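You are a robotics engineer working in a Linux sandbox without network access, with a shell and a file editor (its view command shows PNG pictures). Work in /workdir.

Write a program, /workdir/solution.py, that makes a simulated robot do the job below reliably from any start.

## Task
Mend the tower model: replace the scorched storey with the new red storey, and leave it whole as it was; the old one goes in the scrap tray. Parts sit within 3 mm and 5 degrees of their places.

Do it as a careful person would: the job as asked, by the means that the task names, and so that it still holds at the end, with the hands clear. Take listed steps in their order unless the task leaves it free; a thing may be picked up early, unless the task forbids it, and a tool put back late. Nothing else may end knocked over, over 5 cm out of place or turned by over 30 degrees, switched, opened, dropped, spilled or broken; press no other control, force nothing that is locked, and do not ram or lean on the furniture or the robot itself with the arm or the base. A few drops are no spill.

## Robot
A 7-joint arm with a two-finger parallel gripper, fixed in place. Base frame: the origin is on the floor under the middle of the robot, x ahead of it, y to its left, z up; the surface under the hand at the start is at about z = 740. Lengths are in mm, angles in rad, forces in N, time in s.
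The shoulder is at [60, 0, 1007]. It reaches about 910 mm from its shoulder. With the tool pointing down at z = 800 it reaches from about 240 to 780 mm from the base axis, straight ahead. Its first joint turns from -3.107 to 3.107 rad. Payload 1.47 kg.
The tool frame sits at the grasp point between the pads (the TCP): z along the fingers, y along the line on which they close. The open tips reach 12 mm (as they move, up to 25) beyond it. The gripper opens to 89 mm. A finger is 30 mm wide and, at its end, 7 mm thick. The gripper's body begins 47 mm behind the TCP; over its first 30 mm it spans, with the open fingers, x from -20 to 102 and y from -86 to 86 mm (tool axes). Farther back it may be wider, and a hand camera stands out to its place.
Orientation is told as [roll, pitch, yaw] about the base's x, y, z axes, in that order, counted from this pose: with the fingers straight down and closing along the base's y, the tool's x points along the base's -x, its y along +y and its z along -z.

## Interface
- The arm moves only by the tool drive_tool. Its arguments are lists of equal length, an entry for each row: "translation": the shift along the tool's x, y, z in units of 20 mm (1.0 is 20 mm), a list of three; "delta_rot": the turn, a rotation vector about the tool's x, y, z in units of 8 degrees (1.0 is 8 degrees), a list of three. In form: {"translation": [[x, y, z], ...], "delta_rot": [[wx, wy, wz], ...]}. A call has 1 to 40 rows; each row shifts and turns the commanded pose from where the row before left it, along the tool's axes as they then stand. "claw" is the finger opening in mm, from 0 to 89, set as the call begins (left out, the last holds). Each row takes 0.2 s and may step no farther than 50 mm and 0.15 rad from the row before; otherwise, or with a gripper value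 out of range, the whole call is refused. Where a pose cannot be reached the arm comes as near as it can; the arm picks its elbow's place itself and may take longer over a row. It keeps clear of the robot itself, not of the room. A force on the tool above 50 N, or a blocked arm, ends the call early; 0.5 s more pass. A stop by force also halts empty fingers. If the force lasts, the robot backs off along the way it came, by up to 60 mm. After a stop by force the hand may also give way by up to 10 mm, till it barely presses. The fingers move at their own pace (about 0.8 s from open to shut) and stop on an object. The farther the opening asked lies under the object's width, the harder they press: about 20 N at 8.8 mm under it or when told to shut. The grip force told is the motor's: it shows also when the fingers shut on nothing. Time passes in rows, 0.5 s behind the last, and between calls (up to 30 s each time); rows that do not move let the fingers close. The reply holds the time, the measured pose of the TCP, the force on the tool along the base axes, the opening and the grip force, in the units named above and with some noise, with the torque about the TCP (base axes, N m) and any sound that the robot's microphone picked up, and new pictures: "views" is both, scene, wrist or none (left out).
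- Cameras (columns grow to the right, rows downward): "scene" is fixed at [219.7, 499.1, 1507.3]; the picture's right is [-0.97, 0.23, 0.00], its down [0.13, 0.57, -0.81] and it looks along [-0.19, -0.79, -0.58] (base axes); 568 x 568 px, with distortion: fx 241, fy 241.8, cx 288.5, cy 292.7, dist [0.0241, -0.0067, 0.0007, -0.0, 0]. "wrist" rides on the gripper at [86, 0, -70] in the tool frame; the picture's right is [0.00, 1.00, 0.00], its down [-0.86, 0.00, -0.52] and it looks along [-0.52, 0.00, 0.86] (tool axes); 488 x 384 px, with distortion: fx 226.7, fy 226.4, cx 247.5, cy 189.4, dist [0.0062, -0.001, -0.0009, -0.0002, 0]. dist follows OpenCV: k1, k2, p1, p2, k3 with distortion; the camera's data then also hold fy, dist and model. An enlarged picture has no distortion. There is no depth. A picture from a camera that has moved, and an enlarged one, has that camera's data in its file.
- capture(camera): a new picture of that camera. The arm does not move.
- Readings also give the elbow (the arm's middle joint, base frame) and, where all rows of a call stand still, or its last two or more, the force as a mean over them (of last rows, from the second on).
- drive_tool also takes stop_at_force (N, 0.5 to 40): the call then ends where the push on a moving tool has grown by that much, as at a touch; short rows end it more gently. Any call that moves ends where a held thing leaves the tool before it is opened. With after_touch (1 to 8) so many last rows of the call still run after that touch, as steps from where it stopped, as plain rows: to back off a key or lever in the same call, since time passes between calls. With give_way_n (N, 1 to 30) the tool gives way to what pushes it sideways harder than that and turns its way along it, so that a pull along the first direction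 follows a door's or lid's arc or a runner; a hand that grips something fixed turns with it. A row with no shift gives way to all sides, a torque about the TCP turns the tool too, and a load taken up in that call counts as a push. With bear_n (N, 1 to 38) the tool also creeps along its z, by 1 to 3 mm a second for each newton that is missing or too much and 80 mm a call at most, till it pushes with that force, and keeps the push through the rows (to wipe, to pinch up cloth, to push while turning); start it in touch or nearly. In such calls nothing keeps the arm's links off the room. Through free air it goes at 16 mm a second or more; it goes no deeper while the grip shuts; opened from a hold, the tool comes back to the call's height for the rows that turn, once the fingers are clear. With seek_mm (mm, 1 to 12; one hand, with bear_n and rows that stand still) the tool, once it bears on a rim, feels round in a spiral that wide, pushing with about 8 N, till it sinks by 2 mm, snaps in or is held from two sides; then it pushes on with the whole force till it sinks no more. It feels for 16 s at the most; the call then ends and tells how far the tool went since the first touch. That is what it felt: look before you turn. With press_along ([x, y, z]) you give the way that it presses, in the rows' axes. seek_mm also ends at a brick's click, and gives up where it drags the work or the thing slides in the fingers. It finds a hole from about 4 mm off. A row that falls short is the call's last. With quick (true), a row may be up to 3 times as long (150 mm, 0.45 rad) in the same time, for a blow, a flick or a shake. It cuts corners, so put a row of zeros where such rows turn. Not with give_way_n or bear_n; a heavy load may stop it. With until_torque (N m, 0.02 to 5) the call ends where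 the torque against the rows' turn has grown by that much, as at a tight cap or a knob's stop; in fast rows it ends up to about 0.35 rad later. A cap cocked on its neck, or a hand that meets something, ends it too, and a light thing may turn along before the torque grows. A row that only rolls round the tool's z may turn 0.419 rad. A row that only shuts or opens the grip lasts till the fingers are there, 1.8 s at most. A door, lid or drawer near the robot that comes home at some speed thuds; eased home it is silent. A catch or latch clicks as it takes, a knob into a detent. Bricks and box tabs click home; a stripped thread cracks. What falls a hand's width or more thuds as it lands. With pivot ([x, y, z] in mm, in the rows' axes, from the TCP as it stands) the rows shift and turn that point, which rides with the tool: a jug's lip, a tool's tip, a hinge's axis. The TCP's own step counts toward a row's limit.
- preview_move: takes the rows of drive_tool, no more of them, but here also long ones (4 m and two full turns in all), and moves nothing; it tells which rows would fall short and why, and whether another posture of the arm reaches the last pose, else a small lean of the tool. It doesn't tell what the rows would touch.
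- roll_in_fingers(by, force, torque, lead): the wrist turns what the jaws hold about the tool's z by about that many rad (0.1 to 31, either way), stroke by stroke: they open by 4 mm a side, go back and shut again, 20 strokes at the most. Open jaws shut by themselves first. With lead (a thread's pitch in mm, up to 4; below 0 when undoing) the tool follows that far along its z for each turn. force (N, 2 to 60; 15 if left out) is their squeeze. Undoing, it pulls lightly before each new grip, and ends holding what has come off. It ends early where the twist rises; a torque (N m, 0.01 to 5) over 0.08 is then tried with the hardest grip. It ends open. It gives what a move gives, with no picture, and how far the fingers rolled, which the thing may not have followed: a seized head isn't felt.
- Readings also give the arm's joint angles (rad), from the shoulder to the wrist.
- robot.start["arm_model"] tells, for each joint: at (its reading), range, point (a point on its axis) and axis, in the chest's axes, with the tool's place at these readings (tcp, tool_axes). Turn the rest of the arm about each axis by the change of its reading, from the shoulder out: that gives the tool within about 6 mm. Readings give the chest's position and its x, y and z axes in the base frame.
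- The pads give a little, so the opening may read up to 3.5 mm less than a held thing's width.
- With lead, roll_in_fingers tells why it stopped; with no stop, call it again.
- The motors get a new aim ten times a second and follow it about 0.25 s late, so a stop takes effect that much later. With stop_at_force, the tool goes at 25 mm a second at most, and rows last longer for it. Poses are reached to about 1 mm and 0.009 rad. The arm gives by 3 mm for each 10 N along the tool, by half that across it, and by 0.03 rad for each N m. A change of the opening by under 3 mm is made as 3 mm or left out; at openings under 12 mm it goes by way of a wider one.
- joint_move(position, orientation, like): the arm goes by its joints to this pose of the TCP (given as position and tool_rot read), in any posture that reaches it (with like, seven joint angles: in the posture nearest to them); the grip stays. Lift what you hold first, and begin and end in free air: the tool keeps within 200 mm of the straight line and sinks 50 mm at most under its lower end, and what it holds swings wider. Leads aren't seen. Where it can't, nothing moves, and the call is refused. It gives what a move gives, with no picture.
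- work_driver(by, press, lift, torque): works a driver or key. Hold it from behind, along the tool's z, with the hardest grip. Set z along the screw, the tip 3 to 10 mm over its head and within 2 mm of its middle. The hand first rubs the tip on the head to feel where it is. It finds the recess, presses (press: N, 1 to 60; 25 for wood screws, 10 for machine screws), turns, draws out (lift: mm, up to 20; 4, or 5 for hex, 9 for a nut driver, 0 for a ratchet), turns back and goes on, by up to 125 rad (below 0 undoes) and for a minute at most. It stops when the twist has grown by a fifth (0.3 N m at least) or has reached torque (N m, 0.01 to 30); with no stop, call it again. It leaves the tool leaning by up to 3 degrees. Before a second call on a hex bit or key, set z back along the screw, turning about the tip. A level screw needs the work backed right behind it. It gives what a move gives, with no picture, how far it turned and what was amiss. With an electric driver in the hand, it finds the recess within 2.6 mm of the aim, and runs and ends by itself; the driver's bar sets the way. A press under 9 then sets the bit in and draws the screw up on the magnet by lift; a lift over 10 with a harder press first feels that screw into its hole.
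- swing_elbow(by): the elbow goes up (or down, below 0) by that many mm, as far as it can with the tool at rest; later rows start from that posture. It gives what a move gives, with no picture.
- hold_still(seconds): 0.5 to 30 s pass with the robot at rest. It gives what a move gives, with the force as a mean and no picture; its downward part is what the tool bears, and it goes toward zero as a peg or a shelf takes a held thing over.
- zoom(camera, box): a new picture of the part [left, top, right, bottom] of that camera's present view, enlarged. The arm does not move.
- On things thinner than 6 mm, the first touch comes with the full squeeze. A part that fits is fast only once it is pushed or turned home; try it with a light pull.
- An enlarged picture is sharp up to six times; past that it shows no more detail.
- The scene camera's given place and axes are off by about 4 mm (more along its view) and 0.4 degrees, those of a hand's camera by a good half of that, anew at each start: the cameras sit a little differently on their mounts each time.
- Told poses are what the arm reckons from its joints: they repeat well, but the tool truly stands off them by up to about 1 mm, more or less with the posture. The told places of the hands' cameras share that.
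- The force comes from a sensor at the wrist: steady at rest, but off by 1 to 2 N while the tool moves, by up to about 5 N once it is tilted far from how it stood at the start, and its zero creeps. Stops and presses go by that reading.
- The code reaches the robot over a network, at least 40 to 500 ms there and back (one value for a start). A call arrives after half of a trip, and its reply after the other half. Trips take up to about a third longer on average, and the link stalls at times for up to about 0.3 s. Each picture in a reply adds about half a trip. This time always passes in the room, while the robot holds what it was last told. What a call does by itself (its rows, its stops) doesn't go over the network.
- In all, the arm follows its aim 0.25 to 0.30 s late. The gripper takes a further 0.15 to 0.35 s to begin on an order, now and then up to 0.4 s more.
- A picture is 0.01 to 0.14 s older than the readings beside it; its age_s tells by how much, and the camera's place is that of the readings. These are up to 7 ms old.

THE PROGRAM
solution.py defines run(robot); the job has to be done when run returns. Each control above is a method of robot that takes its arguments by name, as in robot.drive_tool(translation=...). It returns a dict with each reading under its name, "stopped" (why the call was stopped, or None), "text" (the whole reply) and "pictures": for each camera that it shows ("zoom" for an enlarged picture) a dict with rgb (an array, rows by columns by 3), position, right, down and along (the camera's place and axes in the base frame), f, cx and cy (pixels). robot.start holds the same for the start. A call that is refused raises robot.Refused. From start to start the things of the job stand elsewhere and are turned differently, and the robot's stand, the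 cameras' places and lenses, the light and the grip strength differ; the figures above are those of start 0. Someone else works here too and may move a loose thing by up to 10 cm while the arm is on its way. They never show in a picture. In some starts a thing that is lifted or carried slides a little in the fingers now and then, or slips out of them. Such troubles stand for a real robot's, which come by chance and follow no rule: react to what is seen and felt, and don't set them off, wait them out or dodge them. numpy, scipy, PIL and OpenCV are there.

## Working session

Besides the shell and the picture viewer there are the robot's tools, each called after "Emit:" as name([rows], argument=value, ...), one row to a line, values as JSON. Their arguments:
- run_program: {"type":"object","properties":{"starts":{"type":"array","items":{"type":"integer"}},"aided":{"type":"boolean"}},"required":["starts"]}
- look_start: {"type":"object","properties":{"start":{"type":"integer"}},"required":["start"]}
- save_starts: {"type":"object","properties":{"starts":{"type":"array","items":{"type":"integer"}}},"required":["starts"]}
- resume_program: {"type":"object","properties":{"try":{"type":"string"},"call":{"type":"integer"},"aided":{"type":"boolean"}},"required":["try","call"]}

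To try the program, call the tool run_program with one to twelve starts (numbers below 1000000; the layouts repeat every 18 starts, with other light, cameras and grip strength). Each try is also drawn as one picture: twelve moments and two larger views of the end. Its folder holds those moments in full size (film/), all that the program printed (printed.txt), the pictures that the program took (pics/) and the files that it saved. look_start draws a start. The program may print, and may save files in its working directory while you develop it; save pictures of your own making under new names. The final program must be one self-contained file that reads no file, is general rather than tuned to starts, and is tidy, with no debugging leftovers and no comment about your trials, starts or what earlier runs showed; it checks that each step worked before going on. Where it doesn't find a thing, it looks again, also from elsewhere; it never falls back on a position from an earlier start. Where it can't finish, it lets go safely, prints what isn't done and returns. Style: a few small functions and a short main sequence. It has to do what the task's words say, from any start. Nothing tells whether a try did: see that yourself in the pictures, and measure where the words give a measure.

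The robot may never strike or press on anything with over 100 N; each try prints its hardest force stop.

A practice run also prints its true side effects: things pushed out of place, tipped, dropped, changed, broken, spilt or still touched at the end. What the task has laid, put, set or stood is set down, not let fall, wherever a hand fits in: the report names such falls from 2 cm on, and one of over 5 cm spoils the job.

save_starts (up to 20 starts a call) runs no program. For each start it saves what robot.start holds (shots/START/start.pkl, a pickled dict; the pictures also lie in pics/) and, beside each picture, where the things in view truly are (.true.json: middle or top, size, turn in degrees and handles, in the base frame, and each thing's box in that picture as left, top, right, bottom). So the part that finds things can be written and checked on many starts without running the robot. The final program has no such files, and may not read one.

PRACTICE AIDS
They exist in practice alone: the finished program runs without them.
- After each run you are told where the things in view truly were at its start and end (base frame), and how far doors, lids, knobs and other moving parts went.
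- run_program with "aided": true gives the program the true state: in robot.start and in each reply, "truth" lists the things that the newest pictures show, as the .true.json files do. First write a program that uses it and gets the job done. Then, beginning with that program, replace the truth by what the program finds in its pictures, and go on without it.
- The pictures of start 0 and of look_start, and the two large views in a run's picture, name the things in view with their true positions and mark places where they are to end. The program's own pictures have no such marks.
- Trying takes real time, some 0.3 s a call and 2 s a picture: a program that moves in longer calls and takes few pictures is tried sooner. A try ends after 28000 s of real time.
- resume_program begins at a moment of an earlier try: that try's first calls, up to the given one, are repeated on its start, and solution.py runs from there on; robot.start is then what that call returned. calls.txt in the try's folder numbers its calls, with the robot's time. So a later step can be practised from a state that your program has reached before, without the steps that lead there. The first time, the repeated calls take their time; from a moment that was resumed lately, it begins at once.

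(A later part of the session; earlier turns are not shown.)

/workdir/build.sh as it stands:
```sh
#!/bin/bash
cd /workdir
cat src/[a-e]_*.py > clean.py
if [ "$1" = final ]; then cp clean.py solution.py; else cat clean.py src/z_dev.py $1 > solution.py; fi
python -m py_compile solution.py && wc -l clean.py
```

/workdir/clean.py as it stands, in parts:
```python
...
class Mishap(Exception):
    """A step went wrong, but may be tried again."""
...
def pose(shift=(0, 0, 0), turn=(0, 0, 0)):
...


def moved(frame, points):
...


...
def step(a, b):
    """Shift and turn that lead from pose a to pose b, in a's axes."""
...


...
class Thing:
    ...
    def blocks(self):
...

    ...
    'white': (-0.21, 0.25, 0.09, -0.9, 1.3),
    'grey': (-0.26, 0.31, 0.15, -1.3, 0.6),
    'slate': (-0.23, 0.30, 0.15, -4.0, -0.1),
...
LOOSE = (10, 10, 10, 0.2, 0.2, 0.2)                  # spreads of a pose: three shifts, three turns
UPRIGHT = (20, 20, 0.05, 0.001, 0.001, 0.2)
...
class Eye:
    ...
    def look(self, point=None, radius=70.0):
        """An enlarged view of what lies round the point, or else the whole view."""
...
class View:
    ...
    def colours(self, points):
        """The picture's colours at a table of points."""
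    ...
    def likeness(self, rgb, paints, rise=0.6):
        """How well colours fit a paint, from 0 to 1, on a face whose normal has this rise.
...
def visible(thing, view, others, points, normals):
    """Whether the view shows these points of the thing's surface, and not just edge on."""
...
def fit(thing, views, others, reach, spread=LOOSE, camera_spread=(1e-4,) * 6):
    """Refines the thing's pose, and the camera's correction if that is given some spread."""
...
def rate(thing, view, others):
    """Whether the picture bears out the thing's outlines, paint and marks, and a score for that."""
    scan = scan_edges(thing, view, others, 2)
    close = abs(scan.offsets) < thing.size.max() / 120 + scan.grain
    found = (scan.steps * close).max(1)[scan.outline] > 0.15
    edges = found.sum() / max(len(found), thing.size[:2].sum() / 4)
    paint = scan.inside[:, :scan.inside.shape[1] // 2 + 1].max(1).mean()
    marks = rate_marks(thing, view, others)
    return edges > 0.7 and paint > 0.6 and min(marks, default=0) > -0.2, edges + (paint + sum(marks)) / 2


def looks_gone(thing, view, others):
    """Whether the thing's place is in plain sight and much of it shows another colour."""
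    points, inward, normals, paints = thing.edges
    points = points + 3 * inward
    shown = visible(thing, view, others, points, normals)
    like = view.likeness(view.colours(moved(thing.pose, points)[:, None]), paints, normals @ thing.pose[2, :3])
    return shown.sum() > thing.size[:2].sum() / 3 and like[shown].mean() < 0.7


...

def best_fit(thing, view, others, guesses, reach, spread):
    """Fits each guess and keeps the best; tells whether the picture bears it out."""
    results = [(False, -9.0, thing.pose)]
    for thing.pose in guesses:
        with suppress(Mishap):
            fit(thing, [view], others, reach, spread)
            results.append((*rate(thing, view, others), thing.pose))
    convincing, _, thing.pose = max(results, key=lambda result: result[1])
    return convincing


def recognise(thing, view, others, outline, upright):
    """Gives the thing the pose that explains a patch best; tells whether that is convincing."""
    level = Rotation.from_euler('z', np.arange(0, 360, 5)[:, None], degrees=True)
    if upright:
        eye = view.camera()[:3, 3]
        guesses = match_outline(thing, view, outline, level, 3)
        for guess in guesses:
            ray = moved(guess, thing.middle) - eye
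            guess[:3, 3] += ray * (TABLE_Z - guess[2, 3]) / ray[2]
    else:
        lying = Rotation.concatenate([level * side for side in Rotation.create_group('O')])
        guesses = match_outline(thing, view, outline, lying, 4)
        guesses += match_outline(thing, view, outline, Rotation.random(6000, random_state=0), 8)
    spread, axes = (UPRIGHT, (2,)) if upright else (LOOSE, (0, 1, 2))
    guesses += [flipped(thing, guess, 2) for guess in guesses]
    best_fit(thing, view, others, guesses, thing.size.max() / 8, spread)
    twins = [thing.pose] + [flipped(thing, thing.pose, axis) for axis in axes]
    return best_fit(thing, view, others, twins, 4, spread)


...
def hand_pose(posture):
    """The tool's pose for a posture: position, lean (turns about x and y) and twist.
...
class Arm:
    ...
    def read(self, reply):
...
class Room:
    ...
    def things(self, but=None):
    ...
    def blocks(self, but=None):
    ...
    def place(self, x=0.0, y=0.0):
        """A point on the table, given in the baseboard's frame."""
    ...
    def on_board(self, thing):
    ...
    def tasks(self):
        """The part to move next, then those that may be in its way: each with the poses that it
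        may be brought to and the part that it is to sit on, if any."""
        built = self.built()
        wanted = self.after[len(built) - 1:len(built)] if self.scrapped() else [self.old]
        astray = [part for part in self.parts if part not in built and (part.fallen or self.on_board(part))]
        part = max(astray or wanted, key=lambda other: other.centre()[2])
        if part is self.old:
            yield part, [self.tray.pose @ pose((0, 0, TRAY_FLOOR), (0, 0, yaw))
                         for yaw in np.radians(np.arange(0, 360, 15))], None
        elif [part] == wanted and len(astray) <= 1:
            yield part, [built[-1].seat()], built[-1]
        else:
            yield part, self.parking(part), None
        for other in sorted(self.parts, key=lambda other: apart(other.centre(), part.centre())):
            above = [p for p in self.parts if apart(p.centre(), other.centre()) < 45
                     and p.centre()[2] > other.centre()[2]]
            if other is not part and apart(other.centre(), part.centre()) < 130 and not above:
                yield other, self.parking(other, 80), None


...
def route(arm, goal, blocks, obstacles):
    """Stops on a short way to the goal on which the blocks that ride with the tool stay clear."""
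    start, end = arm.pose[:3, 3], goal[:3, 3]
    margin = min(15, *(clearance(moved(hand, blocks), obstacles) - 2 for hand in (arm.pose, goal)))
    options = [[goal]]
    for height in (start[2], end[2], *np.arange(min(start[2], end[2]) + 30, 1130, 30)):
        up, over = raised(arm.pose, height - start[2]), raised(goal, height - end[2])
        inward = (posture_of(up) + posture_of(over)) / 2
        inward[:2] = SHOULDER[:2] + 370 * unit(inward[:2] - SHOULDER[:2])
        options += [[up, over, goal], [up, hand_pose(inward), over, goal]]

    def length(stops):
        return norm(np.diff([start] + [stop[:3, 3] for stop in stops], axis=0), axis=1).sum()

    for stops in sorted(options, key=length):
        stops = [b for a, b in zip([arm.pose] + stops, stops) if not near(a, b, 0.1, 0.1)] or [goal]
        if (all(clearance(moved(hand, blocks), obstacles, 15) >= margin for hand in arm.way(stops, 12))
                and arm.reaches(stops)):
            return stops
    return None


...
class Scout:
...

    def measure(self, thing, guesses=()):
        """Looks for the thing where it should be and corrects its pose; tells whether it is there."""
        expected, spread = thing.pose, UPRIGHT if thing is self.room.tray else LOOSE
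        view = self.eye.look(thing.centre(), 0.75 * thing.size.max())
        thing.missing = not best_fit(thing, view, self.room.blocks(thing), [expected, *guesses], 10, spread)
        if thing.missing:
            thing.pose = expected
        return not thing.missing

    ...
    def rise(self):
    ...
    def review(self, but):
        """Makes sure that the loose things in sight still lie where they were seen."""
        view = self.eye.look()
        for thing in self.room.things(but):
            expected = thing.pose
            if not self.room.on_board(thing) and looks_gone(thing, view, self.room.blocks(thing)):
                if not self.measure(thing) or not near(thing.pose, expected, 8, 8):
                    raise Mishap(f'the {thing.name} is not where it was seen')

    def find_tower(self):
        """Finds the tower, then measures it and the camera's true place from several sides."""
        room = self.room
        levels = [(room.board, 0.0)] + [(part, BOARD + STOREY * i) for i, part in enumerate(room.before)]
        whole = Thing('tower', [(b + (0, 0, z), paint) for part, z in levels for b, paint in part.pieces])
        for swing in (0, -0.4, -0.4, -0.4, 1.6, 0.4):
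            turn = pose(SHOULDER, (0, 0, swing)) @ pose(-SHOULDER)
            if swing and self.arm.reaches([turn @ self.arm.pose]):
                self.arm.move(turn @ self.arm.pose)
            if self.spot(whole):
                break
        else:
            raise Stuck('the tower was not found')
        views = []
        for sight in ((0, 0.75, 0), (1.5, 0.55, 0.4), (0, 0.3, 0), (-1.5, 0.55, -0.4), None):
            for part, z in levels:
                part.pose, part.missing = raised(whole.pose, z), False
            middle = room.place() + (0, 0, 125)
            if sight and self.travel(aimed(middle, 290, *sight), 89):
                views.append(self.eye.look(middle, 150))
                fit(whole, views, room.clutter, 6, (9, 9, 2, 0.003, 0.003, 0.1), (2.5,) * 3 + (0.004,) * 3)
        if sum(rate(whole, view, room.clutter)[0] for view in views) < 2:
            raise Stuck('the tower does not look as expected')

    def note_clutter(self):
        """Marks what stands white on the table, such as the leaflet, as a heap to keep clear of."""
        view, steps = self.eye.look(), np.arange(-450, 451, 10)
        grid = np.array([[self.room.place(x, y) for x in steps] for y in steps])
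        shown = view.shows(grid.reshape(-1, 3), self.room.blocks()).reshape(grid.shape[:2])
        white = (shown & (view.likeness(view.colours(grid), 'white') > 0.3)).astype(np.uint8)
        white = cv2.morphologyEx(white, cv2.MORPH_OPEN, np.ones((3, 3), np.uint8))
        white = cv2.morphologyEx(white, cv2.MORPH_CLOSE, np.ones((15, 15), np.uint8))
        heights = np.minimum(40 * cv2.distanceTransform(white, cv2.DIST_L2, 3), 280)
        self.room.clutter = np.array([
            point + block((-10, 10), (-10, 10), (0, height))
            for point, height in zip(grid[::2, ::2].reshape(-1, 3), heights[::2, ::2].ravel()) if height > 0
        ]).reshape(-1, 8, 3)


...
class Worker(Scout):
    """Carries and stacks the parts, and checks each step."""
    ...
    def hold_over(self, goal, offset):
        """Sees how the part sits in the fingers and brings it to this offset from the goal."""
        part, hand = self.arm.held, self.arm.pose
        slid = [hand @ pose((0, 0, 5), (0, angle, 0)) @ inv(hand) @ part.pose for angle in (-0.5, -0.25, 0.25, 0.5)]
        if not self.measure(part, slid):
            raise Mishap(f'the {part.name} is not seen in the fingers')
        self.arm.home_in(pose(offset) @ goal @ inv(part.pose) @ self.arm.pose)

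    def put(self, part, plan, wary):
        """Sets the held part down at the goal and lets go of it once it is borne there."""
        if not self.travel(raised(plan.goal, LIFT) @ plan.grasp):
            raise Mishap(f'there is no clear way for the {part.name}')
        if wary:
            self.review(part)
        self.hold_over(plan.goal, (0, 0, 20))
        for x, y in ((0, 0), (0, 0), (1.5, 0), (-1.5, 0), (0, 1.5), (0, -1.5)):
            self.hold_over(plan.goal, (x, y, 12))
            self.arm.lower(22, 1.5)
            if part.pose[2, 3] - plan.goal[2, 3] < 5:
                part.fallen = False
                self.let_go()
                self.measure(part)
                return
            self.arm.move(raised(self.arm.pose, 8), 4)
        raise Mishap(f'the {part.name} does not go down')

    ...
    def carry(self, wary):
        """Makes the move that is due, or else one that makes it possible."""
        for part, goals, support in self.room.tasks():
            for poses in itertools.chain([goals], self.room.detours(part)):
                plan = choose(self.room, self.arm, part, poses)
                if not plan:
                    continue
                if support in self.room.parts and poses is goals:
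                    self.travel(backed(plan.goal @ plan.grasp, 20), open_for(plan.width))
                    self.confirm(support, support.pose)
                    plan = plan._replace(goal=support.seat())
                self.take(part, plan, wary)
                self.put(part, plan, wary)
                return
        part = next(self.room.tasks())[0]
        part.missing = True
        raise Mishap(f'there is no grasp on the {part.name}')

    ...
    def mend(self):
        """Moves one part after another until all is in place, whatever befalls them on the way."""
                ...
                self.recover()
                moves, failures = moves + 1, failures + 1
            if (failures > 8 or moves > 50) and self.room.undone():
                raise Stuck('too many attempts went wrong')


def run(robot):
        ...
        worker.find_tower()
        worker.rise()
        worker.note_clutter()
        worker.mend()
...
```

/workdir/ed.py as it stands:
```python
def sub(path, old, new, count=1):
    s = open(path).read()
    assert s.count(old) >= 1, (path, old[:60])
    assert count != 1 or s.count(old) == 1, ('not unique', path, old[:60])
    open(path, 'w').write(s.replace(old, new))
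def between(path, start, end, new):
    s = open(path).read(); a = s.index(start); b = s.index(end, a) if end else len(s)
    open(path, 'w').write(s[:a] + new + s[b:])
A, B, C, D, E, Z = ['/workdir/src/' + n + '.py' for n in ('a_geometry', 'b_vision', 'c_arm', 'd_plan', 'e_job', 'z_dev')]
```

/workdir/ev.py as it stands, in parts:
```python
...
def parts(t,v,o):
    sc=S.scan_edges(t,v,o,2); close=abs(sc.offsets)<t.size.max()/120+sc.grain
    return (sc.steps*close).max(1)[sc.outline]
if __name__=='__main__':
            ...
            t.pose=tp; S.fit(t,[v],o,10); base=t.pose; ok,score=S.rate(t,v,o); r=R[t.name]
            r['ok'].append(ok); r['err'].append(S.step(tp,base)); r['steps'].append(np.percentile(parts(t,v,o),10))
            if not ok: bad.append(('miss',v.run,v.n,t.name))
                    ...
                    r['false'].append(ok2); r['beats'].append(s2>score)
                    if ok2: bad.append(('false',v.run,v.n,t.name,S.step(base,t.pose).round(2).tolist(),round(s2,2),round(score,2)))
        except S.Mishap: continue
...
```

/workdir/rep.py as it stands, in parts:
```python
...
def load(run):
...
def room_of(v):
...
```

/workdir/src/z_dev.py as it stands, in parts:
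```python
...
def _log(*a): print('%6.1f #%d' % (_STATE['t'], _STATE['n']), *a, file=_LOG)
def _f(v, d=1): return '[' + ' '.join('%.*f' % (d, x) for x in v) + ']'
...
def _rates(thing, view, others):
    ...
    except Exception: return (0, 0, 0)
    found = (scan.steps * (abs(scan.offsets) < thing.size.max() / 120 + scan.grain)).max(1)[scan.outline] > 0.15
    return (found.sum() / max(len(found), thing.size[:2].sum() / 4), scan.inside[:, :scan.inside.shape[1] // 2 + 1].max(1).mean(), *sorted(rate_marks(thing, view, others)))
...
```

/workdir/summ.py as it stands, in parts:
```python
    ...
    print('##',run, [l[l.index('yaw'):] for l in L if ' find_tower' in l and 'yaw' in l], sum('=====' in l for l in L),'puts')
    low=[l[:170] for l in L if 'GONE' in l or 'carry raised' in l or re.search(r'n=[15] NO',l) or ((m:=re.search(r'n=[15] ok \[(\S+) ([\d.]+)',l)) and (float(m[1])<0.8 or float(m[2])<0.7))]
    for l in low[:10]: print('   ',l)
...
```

```bash
cd /workdir && python - <<'EOF'
import sys; sys.path.insert(0,'/workdir')
from ed import *
sub(B,"    found = (scan.steps * close).max(1)[scan.outline] > 0.15\n","    found = (scan.steps * close * (1 - 0.6 * scan.outside)).max(1)[scan.outline] > 0.35\n")
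sub(B,"return edges > 0.7 and paint","return edges > 0.75 and paint")
sub(Z,"found = (scan.steps * (abs(scan.offsets) < thing.size.max() / 120 + scan.grain)).max(1)[scan.outline] > 0.15","found = (scan.steps * (abs(scan.offsets) < thing.size.max() / 120 + scan.grain) * (1 - .6 * scan.outside)).max(1)[scan.outline] > 0.35")
sub('ev.py',"(sc.steps*close).max(1)[sc.outline]","(sc.steps*close*(1-.6*sc.outside)).max(1)[sc.outline]")
sub('ev.py',"r['steps'].append(np.percentile(parts(t,v,o),10))","r['steps'].append((parts(t,v,o)>.35).mean())")
sub('ev.py',"if ok2: bad.append","if ok2 and s2>score-.15: bad.append")
EOF
./build.sh; time python ev.py 009 011 012
```

```text
1061 clean.py
blue storey ok 27/27 sd [0.95 0.74 0.69 0.22 0.19 0.2 ] p10 step [0.88 0.94 1.  ] conv 0.34 false 0 beats 0 of 71
cream storey ok 27/27 sd [1.03 0.79 0.64 0.22 0.16 0.3 ] p10 step [0.94 0.97 1.  ] conv 0.33 false 2 beats 0 of 72
grey storey ok 3/3 sd [1.24 0.53 0.52 0.37 0.21 0.27] p10 step [0.93 0.94 0.95] conv 0.25 false 0 beats 0 of 9
red storey ok 21/21 sd [1.32 0.63 0.99 0.28 0.39 0.31] p10 step [0.92 1.   1.  ] conv 0.39 false 3 beats 1 of 51
roof ok 36/36 sd [1.07 0.93 0.73 0.34 0.54 0.41] p10 step [0.9  0.93 0.95] conv 0.40 false 7 beats 0 of 86
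scorched storey ok 31/31 sd [0.74 0.86 0.68 0.18 0.2  0.24] p10 step [0.93 0.98 1.  ] conv 0.35 false 5 beats 1 of 80
white storey ok 35/35 sd [0.82 0.89 0.7  0.3  0.17 0.26] p10 step [0.95 0.96 0.97] conv 0.36 false 4 beats 0 of 90
yellow storey ok 27/27 sd [0.86 0.85 0.61 0.2  0.13 0.25] p10 step [0.91 0.98 1.  ] conv 0.31 false 1 beats 0 of 74
('false', 'runs/009_start2', 241, 'scorched storey', [1.23, 3.15, 0.42, 0.17, -0.06, 0.02], np.float64(1.65), np.float64(1.75))
('false', 'runs/011_start0', 19, 'red storey', [-0.14, -0.5, 0.37, 0.05, -0.0, 0.01], np.float64(2.1), np.float64(2.17))
('false', 'runs/011_start6', 29, 'roof', [-1.16, -0.52, 0.19, 0.04, 0.04, -0.02], np.float64(1.45), np.float64(1.58))
('false', 'runs/012_start0', 21, 'red storey', [0.2, 0.89, -0.76, 0.05, -0.0, 0.01], np.float64(2.27), np.float64(2.21))
('false', 'runs/012_start1', 335, 'roof', [-0.34, 0.85, -3.73, 0.27, 0.03, -0.0], np.float64(1.54), np.float64(1.66))
('false', 'runs/012_start10', 155, 'scorched storey', [-1.02, -0.1, -0.68, -0.01, 0.07, 0.0], np.float64(2.22), np.float64(2.07))
real	3m12.515s
user	3m11.733s
sys	0m0.812s
```

```bash
cd /workdir && python - <<'EOF'
from rep import *
np.set_printoptions(precision=2,suppress=True,linewidth=160)
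from collections import defaultdict
R=defaultdict(list); rng=np.random.default_rng(0)
def val(t,v,o,inset,top):
    p,i,n,pa=t.edges; p=p+inset*i; sh=S.visible(t,v,o,p,n)
    if top: sh&=(n@t.pose[2,:3])>.5
    like=v.likeness(v.colours(S.moved(t.pose,p)[:,None]),pa,n@t.pose[2,:3])
    return like[sh].mean() if sh.sum()>t.size[:2].sum()/(4 if top else 3) else None
for run in ('runs/012_start1','runs/012_start10','runs/012_start11'):
    V=[v for v in load(run) if not v.rec['fits'] and v.f<300 and v.rec['poses'].get('scrap tray') is not None][1:26]
    for v in V:
        r=room_of(v)
        for t in r.things():
            if r.on_board(t) or t.pose[2,3]>760: continue
            o=r.blocks(t); p0=t.pose
            for top in (0,1):
                t.pose=p0; a=val(t,v,o,3,top)
                if a is None: continue
                d=rng.uniform(0,6.3); t.pose=S.pose((25*np.cos(d),25*np.sin(d),0))@p0; b=val(t,v,o,3,top); t.pose=p0
                R[t.name,top].append((a,np.nan if b is None else b))
for k in sorted(R): a=np.array(R[k]); print(k,len(a),np.percentile(a[:,0],[0,10,50]),np.nanpercentile(a[:,1],[50,90,100]))
EOF
```

```text
('blue storey', 0) 33 [0.   0.67 0.98] [0.35 0.58 0.7 ]
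('blue storey', 1) 10 [0.   0.31 0.98] [0.39 0.5  0.62]
('cream storey', 0) 6 [0.81 0.84 0.94] [0.37 0.38 0.38]
('cream storey', 1) 4 [1. 1. 1.] [0.49 0.67 0.7 ]
('red storey', 0) 22 [0.58 0.72 0.87] [0.42 0.5  0.57]
('red storey', 1) 20 [0.95 0.98 1.  ] [0.41 0.5  0.53]
('roof', 0) 33 [0.87 0.89 0.93] [0.31 0.58 0.63]
('roof', 1) 26 [0.83 0.86 0.9 ] [0.48 0.63 0.67]
('scorched storey', 0) 7 [0.94 0.94 0.94] [0.3  0.45 0.45]
('scorched storey', 1) 7 [1. 1. 1.] [0.4  0.52 0.65]
('scrap tray', 0) 19 [0.72 0.75 0.87] [0.67 0.93 0.98]
('scrap tray', 1) 7 [0.83 0.84 0.89] [0.61 0.84 0.91]
('white storey', 0) 19 [0.9  0.96 0.99] [0.33 0.43 0.58]
('white storey', 1) 20 [0.95 0.97 1.  ] [0.39 0.66 0.73]
('yellow storey', 0) 7 [0.55 0.56 0.61] [0.22 0.44 0.52]
('yellow storey', 1) 2 [0.96 0.96 0.96] [0.46 0.5  0.5 ]
```

```bash
cd /workdir && python - <<'EOF'
import sys; sys.path.insert(0,'/workdir')
from ed import *
sub(B,"    points = points + 3 * inward\n","    points = points + 2 * inward\n")
sub(B,"like[shown].mean() < 0.7","like[shown].mean() < 0.65")
sub(B,"    'grey': (","    'paper': (-0.21, 0.25, 0.12, -0.3, 1.5),\n    'grey': (")
between(B,'def best_fit','def recognise','''def best_fit(thing, view, others, guesses, reach, spread):
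    """Fits each guess and keeps the best, in doubt the first; tells whether the picture bears it out."""
    results = [(False, -9.0, thing.pose)]
    for rank, thing.pose in enumerate(guesses):
        with suppress(Mishap):
            fit(thing, [view], others, reach, spread)
            convincing, score = rate(thing, view, others)
            results.append((convincing, score + 0.05 * (rank == 0), thing.pose))
    convincing, _, thing.pose = max(results, key=lambda result: result[1])
    return convincing


''')
sub(D,"        options += [[up, over, goal], [up, hand_pose(inward), over, goal]]\n","""        via = hand_pose(inward)
        options += [[up, over, goal], [up, via, over, goal], [via, over, goal], [up, via, goal], [via, goal]]
""")
sub(D,"for yaw in np.radians(np.arange(0, 360, 15))], None","for yaw in np.radians(np.arange(0, 360, 15))], self.tray")
sub(D,"may be brought to and the part that it is to sit on, if any.","may be brought to and the thing that is to bear it, if that is not the table.")
sub(E,'''    def measure(self, thing, guesses=()):
        """Looks for the thing where it should be and corrects its pose; tells whether it is there."""
        expected, spread = thing.pose, UPRIGHT if thing is self.room.tray else LOOSE
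''','''    def measure(self, thing, guesses=(), spread=LOOSE):
        """Looks for the thing where it should be and corrects its pose; tells whether it is there."""
        expected, spread = thing.pose, spread if thing in self.room.parts else UPRIGHT
''')
sub(E,"((0, 0.75, 0), (1.5, 0.55, 0.4), (0, 0.3, 0), (-1.5, 0.55, -0.4), None)","((0, 0.3, 0), (1.5, 0.55, 0.4), (-1.5, 0.55, -0.4), (0, 0.75, 0), None)")
sub(E,'''        view, steps = self.eye.look(), np.arange(-450, 451, 10)
        grid = np.array([[self.room.place(x, y) for x in steps] for y in steps])
''','''        view = self.eye.look()
        grid = np.array([[self.room.place(x, y) for x in range(-450, 451, 10)] for y in range(-300, 451, 10)])
''')
sub(E,"view.colours(grid), 'white') > 0.3","view.colours(grid), 'paper') > 0.3")
sub(E,"        worker.rise()\n        worker.note_clutter()","        worker.note_clutter()")
sub(E,'''        slid = [hand @ pose((0, 0, 5), (0, angle, 0)) @ inv(hand) @ part.pose for angle in (-0.5, -0.25, 0.25, 0.5)]
        if not self.measure(part, slid):
''','''        slid = [hand @ pose((0, 0, sink), (0, angle, 0)) @ inv(hand) @ part.pose
                for sink, angle in ((9, 0), (3, 0.2), (3, -0.2), (3, 0.4), (3, -0.4))]
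        gripped = abs(hand[:3, 1] @ part.pose[:3, :3]) > 0.7
        if not self.measure(part, slid, np.r_[np.where(gripped, 1, 10), np.where(gripped, 0.2, 0.015)]):
''')
sub(E,"    def put(self, part, plan, wary):","    def put(self, part, plan, support, wary):")
sub(E,"        raise Mishap(f'the {part.name} does not go down')","        if support:\n            support.missing = True\n        raise Mishap(f'the {part.name} does not go down')")
sub(E,"                if support in self.room.parts and poses is goals:","                support = support if poses is goals else None\n                if support in self.room.parts:")
sub(E,"self.put(part, plan, wary)","self.put(part, plan, support, wary)")
sub(E,'''                moves, failures = moves + 1, failures + 1
''','''                if failures > 1:
                    self.rise()
                moves, failures = moves + 1, failures + 1
''')
sub(E,"moves > 50","moves > 40")
sub(Z,"_W = []\n","""_ho = Worker.hold_over
def _ho2(self, goal, offset):
    part = self.arm.held; a = inv(self.arm.pose) @ part.pose
    _ho(self, goal, offset)
    d = step(np.eye(4), inv(self.arm.pose) @ part.pose @ inv(a)) * [1, 1, 1, 57.3, 57.3, 57.3]
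    if abs(d).max() > 2.5: _log('SLID', part.name, _f(d))
Worker.hold_over = _ho2
_W = []
""")
s=open('summ.py').read().replace("'GONE' in l or","'SLID' in l or").replace("n=[15]","n=[16]"); open('summ.py','w').write(s)
EOF
./build.sh
```

```text
1070 clean.py
```

Emit:
run_program(starts=[0,8,11,15,5,6], aided=true)

```text
start 0: the program ran to its end; ended at 447 s after 371 calls; force stops 0; side effects: none; picture: runs/013_start0/film.png
truly, at the start (base frame, mm): grey storey middle [534.0, -463.0, 775.0], turned -135.0 degrees; red storey middle [607.0, -264.0, 759.0], turned -27.0 degrees; cream storey middle [530.0, -460.0, 837.0], turned -135.0 degrees; yellow storey middle [534.0, -463.0, 868.0], turned -135.0 degrees; blue storey middle [530.0, -460.0, 899.0], turned -135.0 degrees; white storey middle [534.0, -463.0, 930.0], turned -135.0 degrees; model roof middle [534.0, -463.0, 964.0], turned -135.0 degrees; scorched storey middle [534.0, -463.0, 806.0], turned -135.0 degrees; scrap tray top [339.0, -735.0, 744.0], turned -135.0 degrees
truly, at the end (base frame, mm): grey storey middle [533.0, -464.0, 775.0], turned -135.0 degrees; red storey middle [534.0, -464.0, 806.0], turned -135.0 degrees; cream storey middle [530.0, -461.0, 837.0], turned -134.0 degrees; yellow storey middle [534.0, -465.0, 868.0], turned -134.0 degrees; blue storey middle [531.0, -462.0, 899.0], turned -134.0 degrees; white storey middle [534.0, -465.0, 930.0], turned -134.0 degrees; model roof middle [534.0, -466.0, 964.0], turned -134.0 degrees; scorched storey middle [341.0, -735.0, 763.0], turned 165.0 degrees; scrap tray top [339.0, -735.0, 744.0], turned -135.0 degrees; tower baseboard middle [533.0, -464.0, 752.0], turned -135.0 degrees
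the roof is not where it was seen; trying again
the roof is not where it should be; trying again
The tower is mended.
t=447 calls=371 cpu=14

start 8: the program ran to its end; ended at 426 s after 432 calls; force stops 0; side effects: none; picture: runs/013_start8/film.png
truly, at the start (base frame, mm): grey storey middle [499.0, -357.0, 775.0], turned -135.0 degrees; red storey middle [542.0, -128.0, 759.0], turned 54.0 degrees; cream storey middle [495.0, -354.0, 837.0], turned -135.0 degrees; yellow storey middle [499.0, -357.0, 868.0], turned -135.0 degrees; blue storey middle [495.0, -354.0, 899.0], turned -135.0 degrees; white storey middle [499.0, -357.0, 930.0], turned -135.0 degrees; model roof middle [498.0, -357.0, 964.0], turned -135.0 degrees; scorched storey middle [499.0, -357.0, 806.0], turned -135.0 degrees; scrap tray top [304.0, -629.0, 744.0], turned -135.0 degrees
truly, at the end (base frame, mm): grey storey middle [499.0, -357.0, 775.0], turned -135.0 degrees; red storey middle [499.0, -357.0, 806.0], turned -135.0 degrees; cream storey middle [495.0, -353.0, 837.0], turned -135.0 degrees; yellow storey middle [499.0, -357.0, 868.0], turned -135.0 degrees; blue storey middle [495.0, -353.0, 899.0], turned -135.0 degrees; white storey middle [499.0, -357.0, 930.0], turned -135.0 degrees; model roof middle [499.0, -358.0, 964.0], turned -135.0 degrees; scorched storey middle [306.0, -630.0, 763.0], turned 45.0 degrees; scrap tray top [304.0, -629.0, 744.0], turned -135.0 degrees; tower baseboard middle [499.0, -357.0, 752.0], turned -135.0 degrees
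there is no clear way for the scorched storey; trying again
The tower is mended.
t=426 calls=432 cpu=17

start 11: the program ran to its end; ended at 607 s after 454 calls; force stops 0; side effects: none; picture: runs/013_start11/film.png
truly, at the start (base frame, mm): grey storey middle [569.0, -357.0, 775.0], turned -135.0 degrees; red storey middle [620.0, -163.0, 759.0], turned 74.0 degrees; cream storey middle [566.0, -354.0, 837.0], turned -135.0 degrees; yellow storey middle [569.0, -357.0, 868.0], turned -135.0 degrees; blue storey middle [566.0, -354.0, 899.0], turned -135.0 degrees; white storey middle [569.0, -357.0, 930.0], turned -135.0 degrees; model roof middle [569.0, -357.0, 964.0], turned -135.0 degrees; scorched storey middle [569.0, -357.0, 806.0], turned -135.0 degrees; scrap tray top [375.0, -629.0, 744.0], turned -135.0 degrees
truly, at the end (base frame, mm): grey storey middle [569.0, -358.0, 775.0], turned -135.0 degrees; red storey middle [569.0, -358.0, 806.0], turned -136.0 degrees; cream storey middle [566.0, -354.0, 837.0], turned -136.0 degrees; yellow storey middle [569.0, -358.0, 868.0], turned -136.0 degrees; blue storey middle [566.0, -355.0, 899.0], turned -136.0 degrees; white storey middle [569.0, -358.0, 930.0], turned -136.0 degrees; model roof middle [570.0, -358.0, 964.0], turned -136.0 degrees; scorched storey middle [423.0, -594.0, 763.0], turned -119.0 degrees; scrap tray top [403.0, -628.0, 744.0], turned -119.0 degrees; tower baseboard middle [569.0, -357.0, 752.0], turned -135.0 degrees
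the scrap tray is not where it was seen; trying again
the scorched storey slipped out of the fingers; trying again
the red storey slipped out of the fingers; trying again
the roof is not where it should be; trying again
the hand touched something on its way; trying again
the hand touched something on its way; trying again
the roof is not seen in the fingers; trying again
The tower is mended.
t=607 calls=454 cpu=18

start 15: the program ran to its end; ended at 502 s after 395 calls; force stops 0; side effects: none; picture: runs/013_start15/film.png
truly, at the start (base frame, mm): grey storey middle [534.0, -463.0, 775.0], turned -135.0 degrees; red storey middle [621.0, -195.0, 759.0], turned 123.0 degrees; cream storey middle [530.0, -460.0, 837.0], turned -135.0 degrees; yellow storey middle [534.0, -463.0, 868.0], turned -135.0 degrees; blue storey middle [530.0, -460.0, 899.0], turned -135.0 degrees; white storey middle [534.0, -463.0, 930.0], turned -135.0 degrees; model roof middle [534.0, -463.0, 964.0], turned -135.0 degrees; scorched storey middle [534.0, -463.0, 806.0], turned -135.0 degrees; scrap tray top [339.0, -735.0, 744.0], turned -135.0 degrees
truly, at the end (base frame, mm): grey storey middle [534.0, -463.0, 775.0], turned -135.0 degrees; red storey middle [534.0, -463.0, 806.0], turned -135.0 degrees; cream storey middle [530.0, -459.0, 837.0], turned -135.0 degrees; yellow storey middle [534.0, -463.0, 868.0], turned -135.0 degrees; blue storey middle [530.0, -459.0, 899.0], turned -135.0 degrees; white storey middle [534.0, -463.0, 930.0], turned -136.0 degrees; model roof middle [534.0, -463.0, 964.0], turned -136.0 degrees; scorched storey middle [339.0, -735.0, 763.0], turned 165.0 degrees; scrap tray top [339.0, -735.0, 744.0], turned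 -135.0 degrees; tower baseboard middle [534.0, -463.0, 752.0], turned -135.0 degrees
the yellow storey slipped out of the fingers; trying again
the white storey slipped out of the fingers; trying again
the white storey is not where it should be; trying again
The tower is mended.
t=502 calls=395 cpu=14

start 5: the program ran to its end; ended at 520 s after 379 calls; force stops 0; side effects: none; picture: runs/013_start5/film.png
truly, at the start (base frame, mm): grey storey middle [534.0, -392.0, 775.0], turned -135.0 degrees; red storey middle [525.0, -169.0, 759.0], turned 118.0 degrees; cream storey middle [530.0, -389.0, 837.0], turned -135.0 degrees; yellow storey middle [534.0, -392.0, 868.0], turned -135.0 degrees; blue storey middle [530.0, -389.0, 899.0], turned -135.0 degrees; white storey middle [534.0, -392.0, 930.0], turned -135.0 degrees; model roof middle [534.0, -392.0, 964.0], turned -135.0 degrees; scorched storey middle [534.0, -392.0, 806.0], turned -135.0 degrees; scrap tray top [339.0, -665.0, 744.0], turned -135.0 degrees
truly, at the end (base frame, mm): grey storey middle [534.0, -393.0, 775.0], turned -135.0 degrees; red storey middle [534.0, -393.0, 806.0], turned -135.0 degrees; cream storey middle [531.0, -389.0, 837.0], turned -135.0 degrees; yellow storey middle [535.0, -392.0, 868.0], turned -135.0 degrees; blue storey middle [532.0, -389.0, 899.0], turned -135.0 degrees; white storey middle [536.0, -392.0, 930.0], turned -135.0 degrees; model roof middle [536.0, -392.0, 964.0], turned -135.0 degrees; scorched storey middle [340.0, -663.0, 763.0], turned 45.0 degrees; scrap tray top [339.0, -665.0, 744.0], turned -135.0 degrees; tower baseboard middle [534.0, -392.0, 752.0], turned -135.0 degrees
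the roof is not seen in the fingers; trying again
The tower is mended.
t=520 calls=379 cpu=13

start 6: the program ran to its end; ended at 459 s after 359 calls; force stops 0; side effects: none; picture: runs/013_start6/film.png
truly, at the start (base frame, mm): grey storey middle [569.0, -357.0, 775.0], turned -135.0 degrees; red storey middle [738.0, -186.0, 759.0], turned -81.0 degrees; cream storey middle [566.0, -354.0, 837.0], turned -135.0 degrees; yellow storey middle [569.0, -357.0, 868.0], turned -135.0 degrees; blue storey middle [566.0, -354.0, 899.0], turned -135.0 degrees; white storey middle [569.0, -357.0, 930.0], turned -135.0 degrees; model roof middle [569.0, -357.0, 964.0], turned -135.0 degrees; scorched storey middle [569.0, -357.0, 806.0], turned -135.0 degrees; scrap tray top [375.0, -629.0, 744.0], turned -135.0 degrees
truly, at the end (base frame, mm): grey storey middle [570.0, -356.0, 775.0], turned -135.0 degrees; red storey middle [570.0, -357.0, 806.0], turned -135.0 degrees; cream storey middle [566.0, -354.0, 837.0], turned -135.0 degrees; yellow storey middle [570.0, -357.0, 868.0], turned -135.0 degrees; blue storey middle [566.0, -354.0, 899.0], turned -136.0 degrees; white storey middle [570.0, -357.0, 930.0], turned -136.0 degrees; model roof middle [570.0, -357.0, 964.0], turned -136.0 degrees; scorched storey middle [375.0, -632.0, 763.0], turned 60.0 degrees; scrap tray top [375.0, -629.0, 744.0], turned -135.0 degrees; tower baseboard middle [570.0, -357.0, 752.0], turned -135.0 degrees
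the scrap tray is not where it was seen; trying again
The tower is mended.
t=458 calls=359 cpu=13
```

```bash
cd /workdir; python summ.py 013 | cut -c1-175
```

```text
## runs/013_start0 ['yaw -135.0 tilt 0.1 ERR [-0.1 -1.5 -1.3] -0.0 truetilt 0 corr [1.1963 -1.7796 0.7241 -0.0056 0.0010 0.0032] (1.3s)'] 12 puts
     223.7 #185 best_fit roof n=1 NO [0.31 0.70] [368.5 -542.5 735.3] yaw -135.7 tilt 9.3 ERR [-3.0 -4.1 -5.0] -0.7 truetilt 0 (0.0s)
     223.7 #185 carry raised Mishap('the roof is not where it was seen')
     397.9 #335 best_fit roof n=1 NO [0.05 0.10 -0.33] [371.8 -538.4 740.0] yaw -136.4 tilt 2.1 ERR [60.5 -74.5 -0.0] -3.4 truetilt 0 (0.0s)
     397.9 #335 carry raised Mishap('the roof is not where it should be')
## runs/013_start5 ['yaw -135.0 tilt 0.1 ERR [-0.9 0.9 -0.9] -0.0 truetilt 0 corr [0.6044 -2.0480 -3.4448 -0.0036 -0.0016 0.0010] (1.3s)'] 12 puts
      40.2 #28 best_fit roof n=1 ok [0.79 0.98 0.33] [532.8 -390.4 941.9] yaw -135.6 tilt 1.7 ERR [-1.0 1.0 -0.1] -0.6 truetilt 0 (0.0s)
     229.5 #165 SLID scorched storey [3.3 0.3 0.4 -0.0 0.5 -0.3]
     460.0 #339 best_fit roof n=6 NO [0.67 0.87 0.33] [540.4 -393.9 966.3] yaw -134.0 tilt 0.3 ERR [3.4 -2.0 3.3] 1.0 truetilt 0 (0.1s)
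     460.0 #339 carry raised Mishap('the roof is not seen in the fingers')
## runs/013_start6 ['yaw -135.0 tilt 0.0 ERR [0.6 2.0 0.5] -0.0 truetilt 0 corr [0.2713 0.8427 -6.8111 -0.0036 0.0023 0.0015] (1.3s)'] 11 puts
      51.4 #36 best_fit scrap tray n=1 NO [0.60 0.86] [376.9 -630.2 740.0] yaw 45.4 tilt 0.0 ERR [1.9 -1.2 -0.0] -179.6 truetilt 0 (0.0s)
      51.4 #36 carry raised Mishap('the scrap tray is not where it was seen')
      63.7 #44 best_fit scrap tray n=6 NO [0.24 0.00] [417.9 -434.7 740.0] yaw 136.0 tilt 0.0 ERR [42.9 194.3 -0.0] -89.0 truetilt 0 (0.2s)
## runs/013_start8 ['yaw -135.0 tilt 0.1 ERR [1.3 -1.6 -1.0] -0.0 truetilt 0 corr [-1.2919 0.0750 2.4186 -0.0014 0.0002 0.0005] (3.8s)'] 12 puts
       0.0 #2 best_fit tower n=6 NO [0.98 0.74 -0.30 -0.12 0.00 0.00 0.04 0.13 0.62 0.65] [498.9 -356.4 740.0] yaw -135.0 tilt 0.1 (0.6s)
       3.2 #6 best_fit tower n=6 NO [0.97 0.81 -0.23 -0.09 0.00 0.00 0.38 0.45 0.65 0.86] [499.6 -355.1 740.0] yaw -135.0 tilt 0.0 (0.5s)
      11.9 #16 best_fit tower n=6 NO [0.69 0.56 0.00 0.00 0.04 0.17 0.20 0.33 0.47 0.67] [495.3 -359.3 740.0] yaw -128.0 tilt 0.0 (0.6s)
     111.2 #104 SLID blue storey [-0.5 0.2 5.1 0.3 1.2 0.3]
     183.1 #228 carry raised Mishap('there is no clear way for the scorched storey')
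     384.0 #395 SLID white storey [-0.2 -0.0 2.9 -0.2 0.4 -0.1]
## runs/013_start11 ['yaw -135.0 tilt 0.1 ERR [0.7 -1.0 -0.7] -0.0 truetilt 0 corr [-0.7802 0.4189 0.2016 0.0011 0.0007 0.0002] (1.5s)'] 11 puts
      51.8 #37 best_fit scrap tray n=1 NO [0.53 0.91] [384.6 -631.7 740.0] yaw 50.7 tilt 0.0 ERR [9.6 -2.7 -0.0] -174.3 truetilt 0 (0.0s)
      51.8 #37 carry raised Mishap('the scrap tray is not where it was seen')
      64.1 #45 best_fit scrap tray n=6 NO [0.17 0.00] [418.1 -435.6 740.0] yaw -43.7 tilt 0.0 ERR [43.1 193.4 -0.0] 91.3 truetilt 0 (0.2s)
      64.1 #46 best_fit scrap tray n=6 NO [0.20 0.34] [200.2 -173.5 740.0] yaw -5.9 tilt 0.0 ERR [-174.8 455.5 0.0] 129.1 truetilt 0 (0.2s)
      92.5 #68 SLID white storey [0.2 0.5 6.3 0.0 0.3 0.2]
     153.9 #117 best_fit red storey n=1 ok [0.78 0.89 0.67 0.70] [619.4 -164.9 741.8] yaw 73.4 tilt 1.3 ERR [-0.7 -1.5 1.8] -0.6 truetilt 0 (0.0s)
     214.7 #163 carry raised Mishap('the scorched storey slipped out of the fingers')
     271.2 #202 carry raised Mishap('the red storey slipped out of the fingers')
     468.3 #353 best_fit roof n=1 NO [0.01 0.09 0.00] [412.8 -431.0 738.6] yaw -132.1 tilt 2.1 ERR [-6.0 74.2 -1.5] 2.9 truetilt 0 (0.0s)
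     468.3 #353 carry raised Mishap('the roof is not where it should be')
    ... 14 low
## runs/013_start15 ['yaw -135.0 tilt 0.1 ERR [1.1 -0.8 -0.5] -0.0 truetilt 0 corr [-0.2270 -2.1765 -3.7652 0.0003 0.0031 0.0045] (1.5s)'] 12 puts
     149.2 #115 SLID yellow storey [-1.2 -0.6 3.0 -0.1 1.0 0.1]
     314.0 #248 carry raised Mishap('the yellow storey slipped out of the fingers')
     342.2 #271 SLID yellow storey [-0.1 -0.6 3.2 -0.1 0.3 0.1]
     402.4 #321 carry raised Mishap('the white storey slipped out of the fingers')
     422.4 #334 best_fit white storey n=1 NO [0.40 0.39 -0.16 -0.01] [506.5 -430.3 807.3] yaw -127.2 tilt 85.8 ERR [83.9 -75.4 49.3] 4.8 truetilt 0 (0.0s)
     422.4 #334 carry raised Mishap('the white storey is not where it should be')
```

```bash
cd /workdir && n=$(grep -n "scrap tray is not where" runs/013_start11/log.txt | head -1 | cut -d: -f1); sed -n "$((n-10)),$((n+45))p" runs/013_start11/log.txt | grep -v "route\|review\|put raised\|take raised" | cut -c1-190
```

```text
  39.9 #28 best_fit roof n=1 ok [0.93 0.98 0.33] [569.0 -358.5 942.0] yaw -135.0 tilt 0.5 ERR [0.1 -1.5 0.0] 0.0 truetilt 0 (0.0s)
  41.3 #29    drive 1 {'stop_at_force': 7} [568.5, -357.6, 974.6] [0.005, -0.004, 2.358] F [-0.7, -0.3, 0.0] op 76.2 j7 0.218  
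  42.5 #30    drive 1 {'stop_at_force': 7} [568.7, -358.8, 974.8] [0.005, -0.004, 2.358] F [-0.6, 0.1, 0.4] op 76.2 j7 0.216  
  44.6 #31    drive 1 {'claw': 0.0} [568.9, -358.7, 975.0] [0.005, -0.002, 2.358] F [-0.3, 0.1, 0.5] op 54.1 j7 0.216  
  47.6 #32    drive 11 {'stop_at_force': 10} [569.1, -358.8, 1024.3] [0.005, -0.004, 2.358] F [-0.1, 0.1, -0.8] op 54.1 j7 0.211  
  49.9 #34    drive 5 {} [410.2, -431.5, 1024.7] [0.005, -0.002, 2.349] F [-0.3, -0.1, -0.4] op 54.1 j7 -0.084  
  51.8 #35    drive 6 {} [411.8, -432.3, 821.8] [0.0, 0.003, 2.358] F [-0.1, -0.5, -0.4] op 54.1 j7 -0.07  
  51.8 #36 GONE? scrap tray
  51.8 #37 best_fit scrap tray n=1 NO [0.53 0.91] [384.6 -631.7 740.0] yaw 50.7 tilt 0.0 ERR [9.6 -2.7 -0.0] -174.3 truetilt 0 (0.0s)
  51.8 #37 carry raised Mishap('the scrap tray is not where it was seen')
  54.3 #38    drive 4 {'stop_at_force': 10} [411.8, -431.2, 836.3] [0.0, 0.0, 2.358] F [-0.2, -0.1, -0.9] op 54.1 j7 -0.072  
  55.7 #40    drive 1 {} [410.3, -433.6, 821.9] [0.0, 0.002, 2.358] F [-0.6, 0.0, -0.3] op 54.1 j7 -0.075  
  60.9 #41    drive 28 {'stop_at_force': 5} [410.6, -433.6, 773.3] [-0.004, 0.002, 2.358] F [-0.2, 0.0, 0.0] op 54.1 j7 -0.075 stopped in row 22: the force on the tool changed by as much as 
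  60.9 #41 release roof [165.5 -59.0 1.2] yaw 0.0 tilt 0.2
  62.3 #42    drive 1 {'claw': 72.1} [410.6, -433.5, 773.2] [-0.004, 0.002, 2.358] F [-0.4, 0.3, 0.2] op 72.0 j7 -0.073  
  64.1 #43    drive 5 {} [410.3, -433.3, 833.0] [-0.004, 0.002, 2.358] F [-0.4, 0.0, -0.1] op 72.0 j7 -0.084  
  64.1 #45 best_fit scrap tray n=6 NO [0.17 0.00] [418.1 -435.6 740.0] yaw -43.7 tilt 0.0 ERR [43.1 193.4 -0.0] 91.3 truetilt 0 (0.2s)
  64.1 #45 best_fit scrap tray n=2 NO [0.17 0.00] [418.1 -435.6 740.0] yaw -43.7 tilt 0.0 ERR [43.1 193.4 -0.0] 91.3 truetilt 0 (0.0s)
  64.1 #46 best_fit scrap tray n=6 NO [0.20 0.34] [200.2 -173.5 740.0] yaw -5.9 tilt 0.0 ERR [-174.8 455.5 0.0] 129.1 truetilt 0 (0.2s)
  64.1 #46 best_fit scrap tray n=2 NO [0.22 0.34] [193.2 -170.2 740.0] yaw -2.1 tilt 0.0 ERR [-181.8 458.8 0.0] 132.9 truetilt 0 (0.1s)
  64.1 #46 spot ('scrap tray', False) (0.5s)
  68.5 #48    drive 8 {'claw': 89.0} [286.4, -451.0, 1063.0] [-0.004, 0.55, 2.033] F [-0.4, 0.2, -0.4] op 89.0 j7 0.03  
  68.5 #50 best_fit scrap tray n=6 ok [0.94 0.97] [374.0 -631.2 740.0] yaw -134.9 tilt 0.0 ERR [-1.0 -2.2 -0.0] 0.1 truetilt 0 (0.2s)
  68.5 #50 best_fit scrap tray n=2 ok [0.94 0.97] [374.0 -631.2 740.0] yaw -134.9 tilt 0.0 ERR [-1.0 -2.2 -0.0] 0.1 truetilt 0 (0.1s)
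  68.5 #50 spot ('scrap tray', True) (0.3s)
  68.5 #52 best_fit roof n=24 ok [1.00 0.99 0.67] [410.1 -432.5 739.2] yaw -134.9 tilt 0.4 ERR [-0.8 0.4 -0.8] 0.1 truetilt 0 (0.4s)
  68.5 #52 best_fit roof n=4 ok [1.00 0.99 0.67] [410.1 -432.5 739.3] yaw -134.9 tilt 0.4 ERR [-0.8 0.4 -0.7] 0.1 truetilt 0 (0.1s)
  68.5 #52 spot ('roof', True) (0.6s)
  68.5 #53 choose white storey 20 goals -> ('[0.0 0.0 27.5]', 54.0, '[0.00 -0.00 -0.17]', '[0.00 0.00 -0.24]', '[0.0 -180.0 0.0] yaw 0.0 tilt 0.1') (0.3s)
  74.7 #55    drive 9 {'claw': 76.0} [569.9, -357.5, 996.8] [0.005, 0.0, 2.358] F [-0.1, 0.4, -0.3] op 76.2 j7 0.239  
  74.7 #56 best_fit white storey n=1 ok [0.95 1.00 0.65 0.67] [568.7 -358.5 910.9] yaw -134.9 tilt 0.1 ERR [-0.3 -1.6 -0.1] 0.1 truetilt 0 (0.0s)
  76.5 #57    drive 3 {'stop_at_force': 7} [568.1, -359.4, 984.8] [0.005, 0.002, 2.356] F [-0.3, -0.1, 0.0] op 76.2 j7 0.237  
  77.5 #58    drive 1 {'stop_at_force': 7} [568.0, -358.1, 983.4] [0.005, 0.002, 2.358] F [0.0, 0.0, 0.3] op 76.2 j7 0.237  
  77.5 #59 best_fit white storey n=1 ok [0.95 1.00 0.61 0.67] [568.8 -358.8 911.1] yaw -134.9 tilt 0.2 ERR [-0.3 -1.7 0.1] 0.1 truetilt 0 (0.0s)
  80.5 #60    drive 9 {'stop_at_force': 7} [568.4, -358.6, 937.5] [0.005, 0.0, 2.358] F [-0.2, -0.1, 0.2] op 76.2 j7 0.243  
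  80.5 #61 best_fit white storey n=1 ok [1.00 1.00 0.67 0.67] [568.6 -358.5 911.0] yaw -134.8 tilt 0.3 ERR [-0.3 -1.6 -0.0] 0.2 truetilt 0 (0.0s)
  83.1 #62    drive 1 {'claw': 0.0} [568.6, -358.4, 938.0] [0.005, 0.002, 2.358] F [-0.1, 0.0, 0.1] op 54.1 j7 0.243  
  86.1 #63    drive 11 {'stop_at_force': 10} [568.1, -358.0, 987.1] [0.005, 0.002, 2.358] F [-0.1, 0.0, -1.0] op 54.1 j7 0.234  
  88.3 #65    drive 6 {} [442.0, -231.5, 987.4] [-0.007, -0.004, 2.358] F [-0.1, 0.6, -0.9] op 54.1 j7 0.215  
  90.3 #66    drive 5 {} [442.3, -231.4, 816.4] [0.005, 0.004, 2.358] F [-0.4, 0.2, -1.0] op 54.1 j7 0.29  
  90.3 #67 best_fit white storey n=6 ok [1.00 1.00 0.67 0.72] [442.2 -232.2 783.1] yaw -135.0 tilt 0.2 ERR [0.2 -1.1 0.1] 0.0 truetilt 0 (0.1s)
  92.5 #68    drive 5 {'stop_at_force': 7} [442.8, -230.1, 792.6] [0.005, 0.004, 2.358] F [-0.1, -0.3, -0.7] op 54.1 j7 0.33  
  92.5 #68 SLID white storey [0.2 0.5 6.3 0.0 0.3 0.2]
  92.5 #69 best_fit white storey n=6 ok [1.00 1.00 0.67 0.68] [442.6 -230.8 759.4] yaw -135.0 tilt 0.3 ERR [-0.4 -0.7 -0.6] 0.0 truetilt 0 (0.1s)
  94.2 #70    drive 2 {'stop_at_force': 7} [442.7, -230.4, 784.3] [0.005, 0.002, 2.358] F [0.1, 0.3, -0.8] op 54.1 j7 0.339  
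  97.1 #71    drive 15 {'stop_at_force': 5} [443.3, -230.4, 773.6] [0.004, 0.002, 2.358] F [-0.4, -0.1, 1.2] op 54.1 j7 0.347 stopped in row 11: the force on the tool changed by as much as w
  97.1 #71 release white storey [-0.2 -179.3 1.3] yaw 0.0 tilt 0.2
  98.5 #72    drive 1 {'claw': 72.1} [442.5, -230.7, 773.4] [0.004, 0.002, 2.358] F [-0.2, -0.2, -0.1] op 72.0 j7 0.346  
 100.3 #73    drive 5 {} [442.4, -229.5, 833.9] [0.004, 0.002, 2.358] F [0.2, 0.1, -0.3] op 72.0 j7 0.29  
 100.3 #74 best_fit white storey n=1 ok [1.00 1.00 0.67 0.74] [442.3 -231.0 740.2] yaw -134.9 tilt 0.2 ERR [0.4 -1.1 0.2] 0.1 truetilt 0 (0.0s)
```

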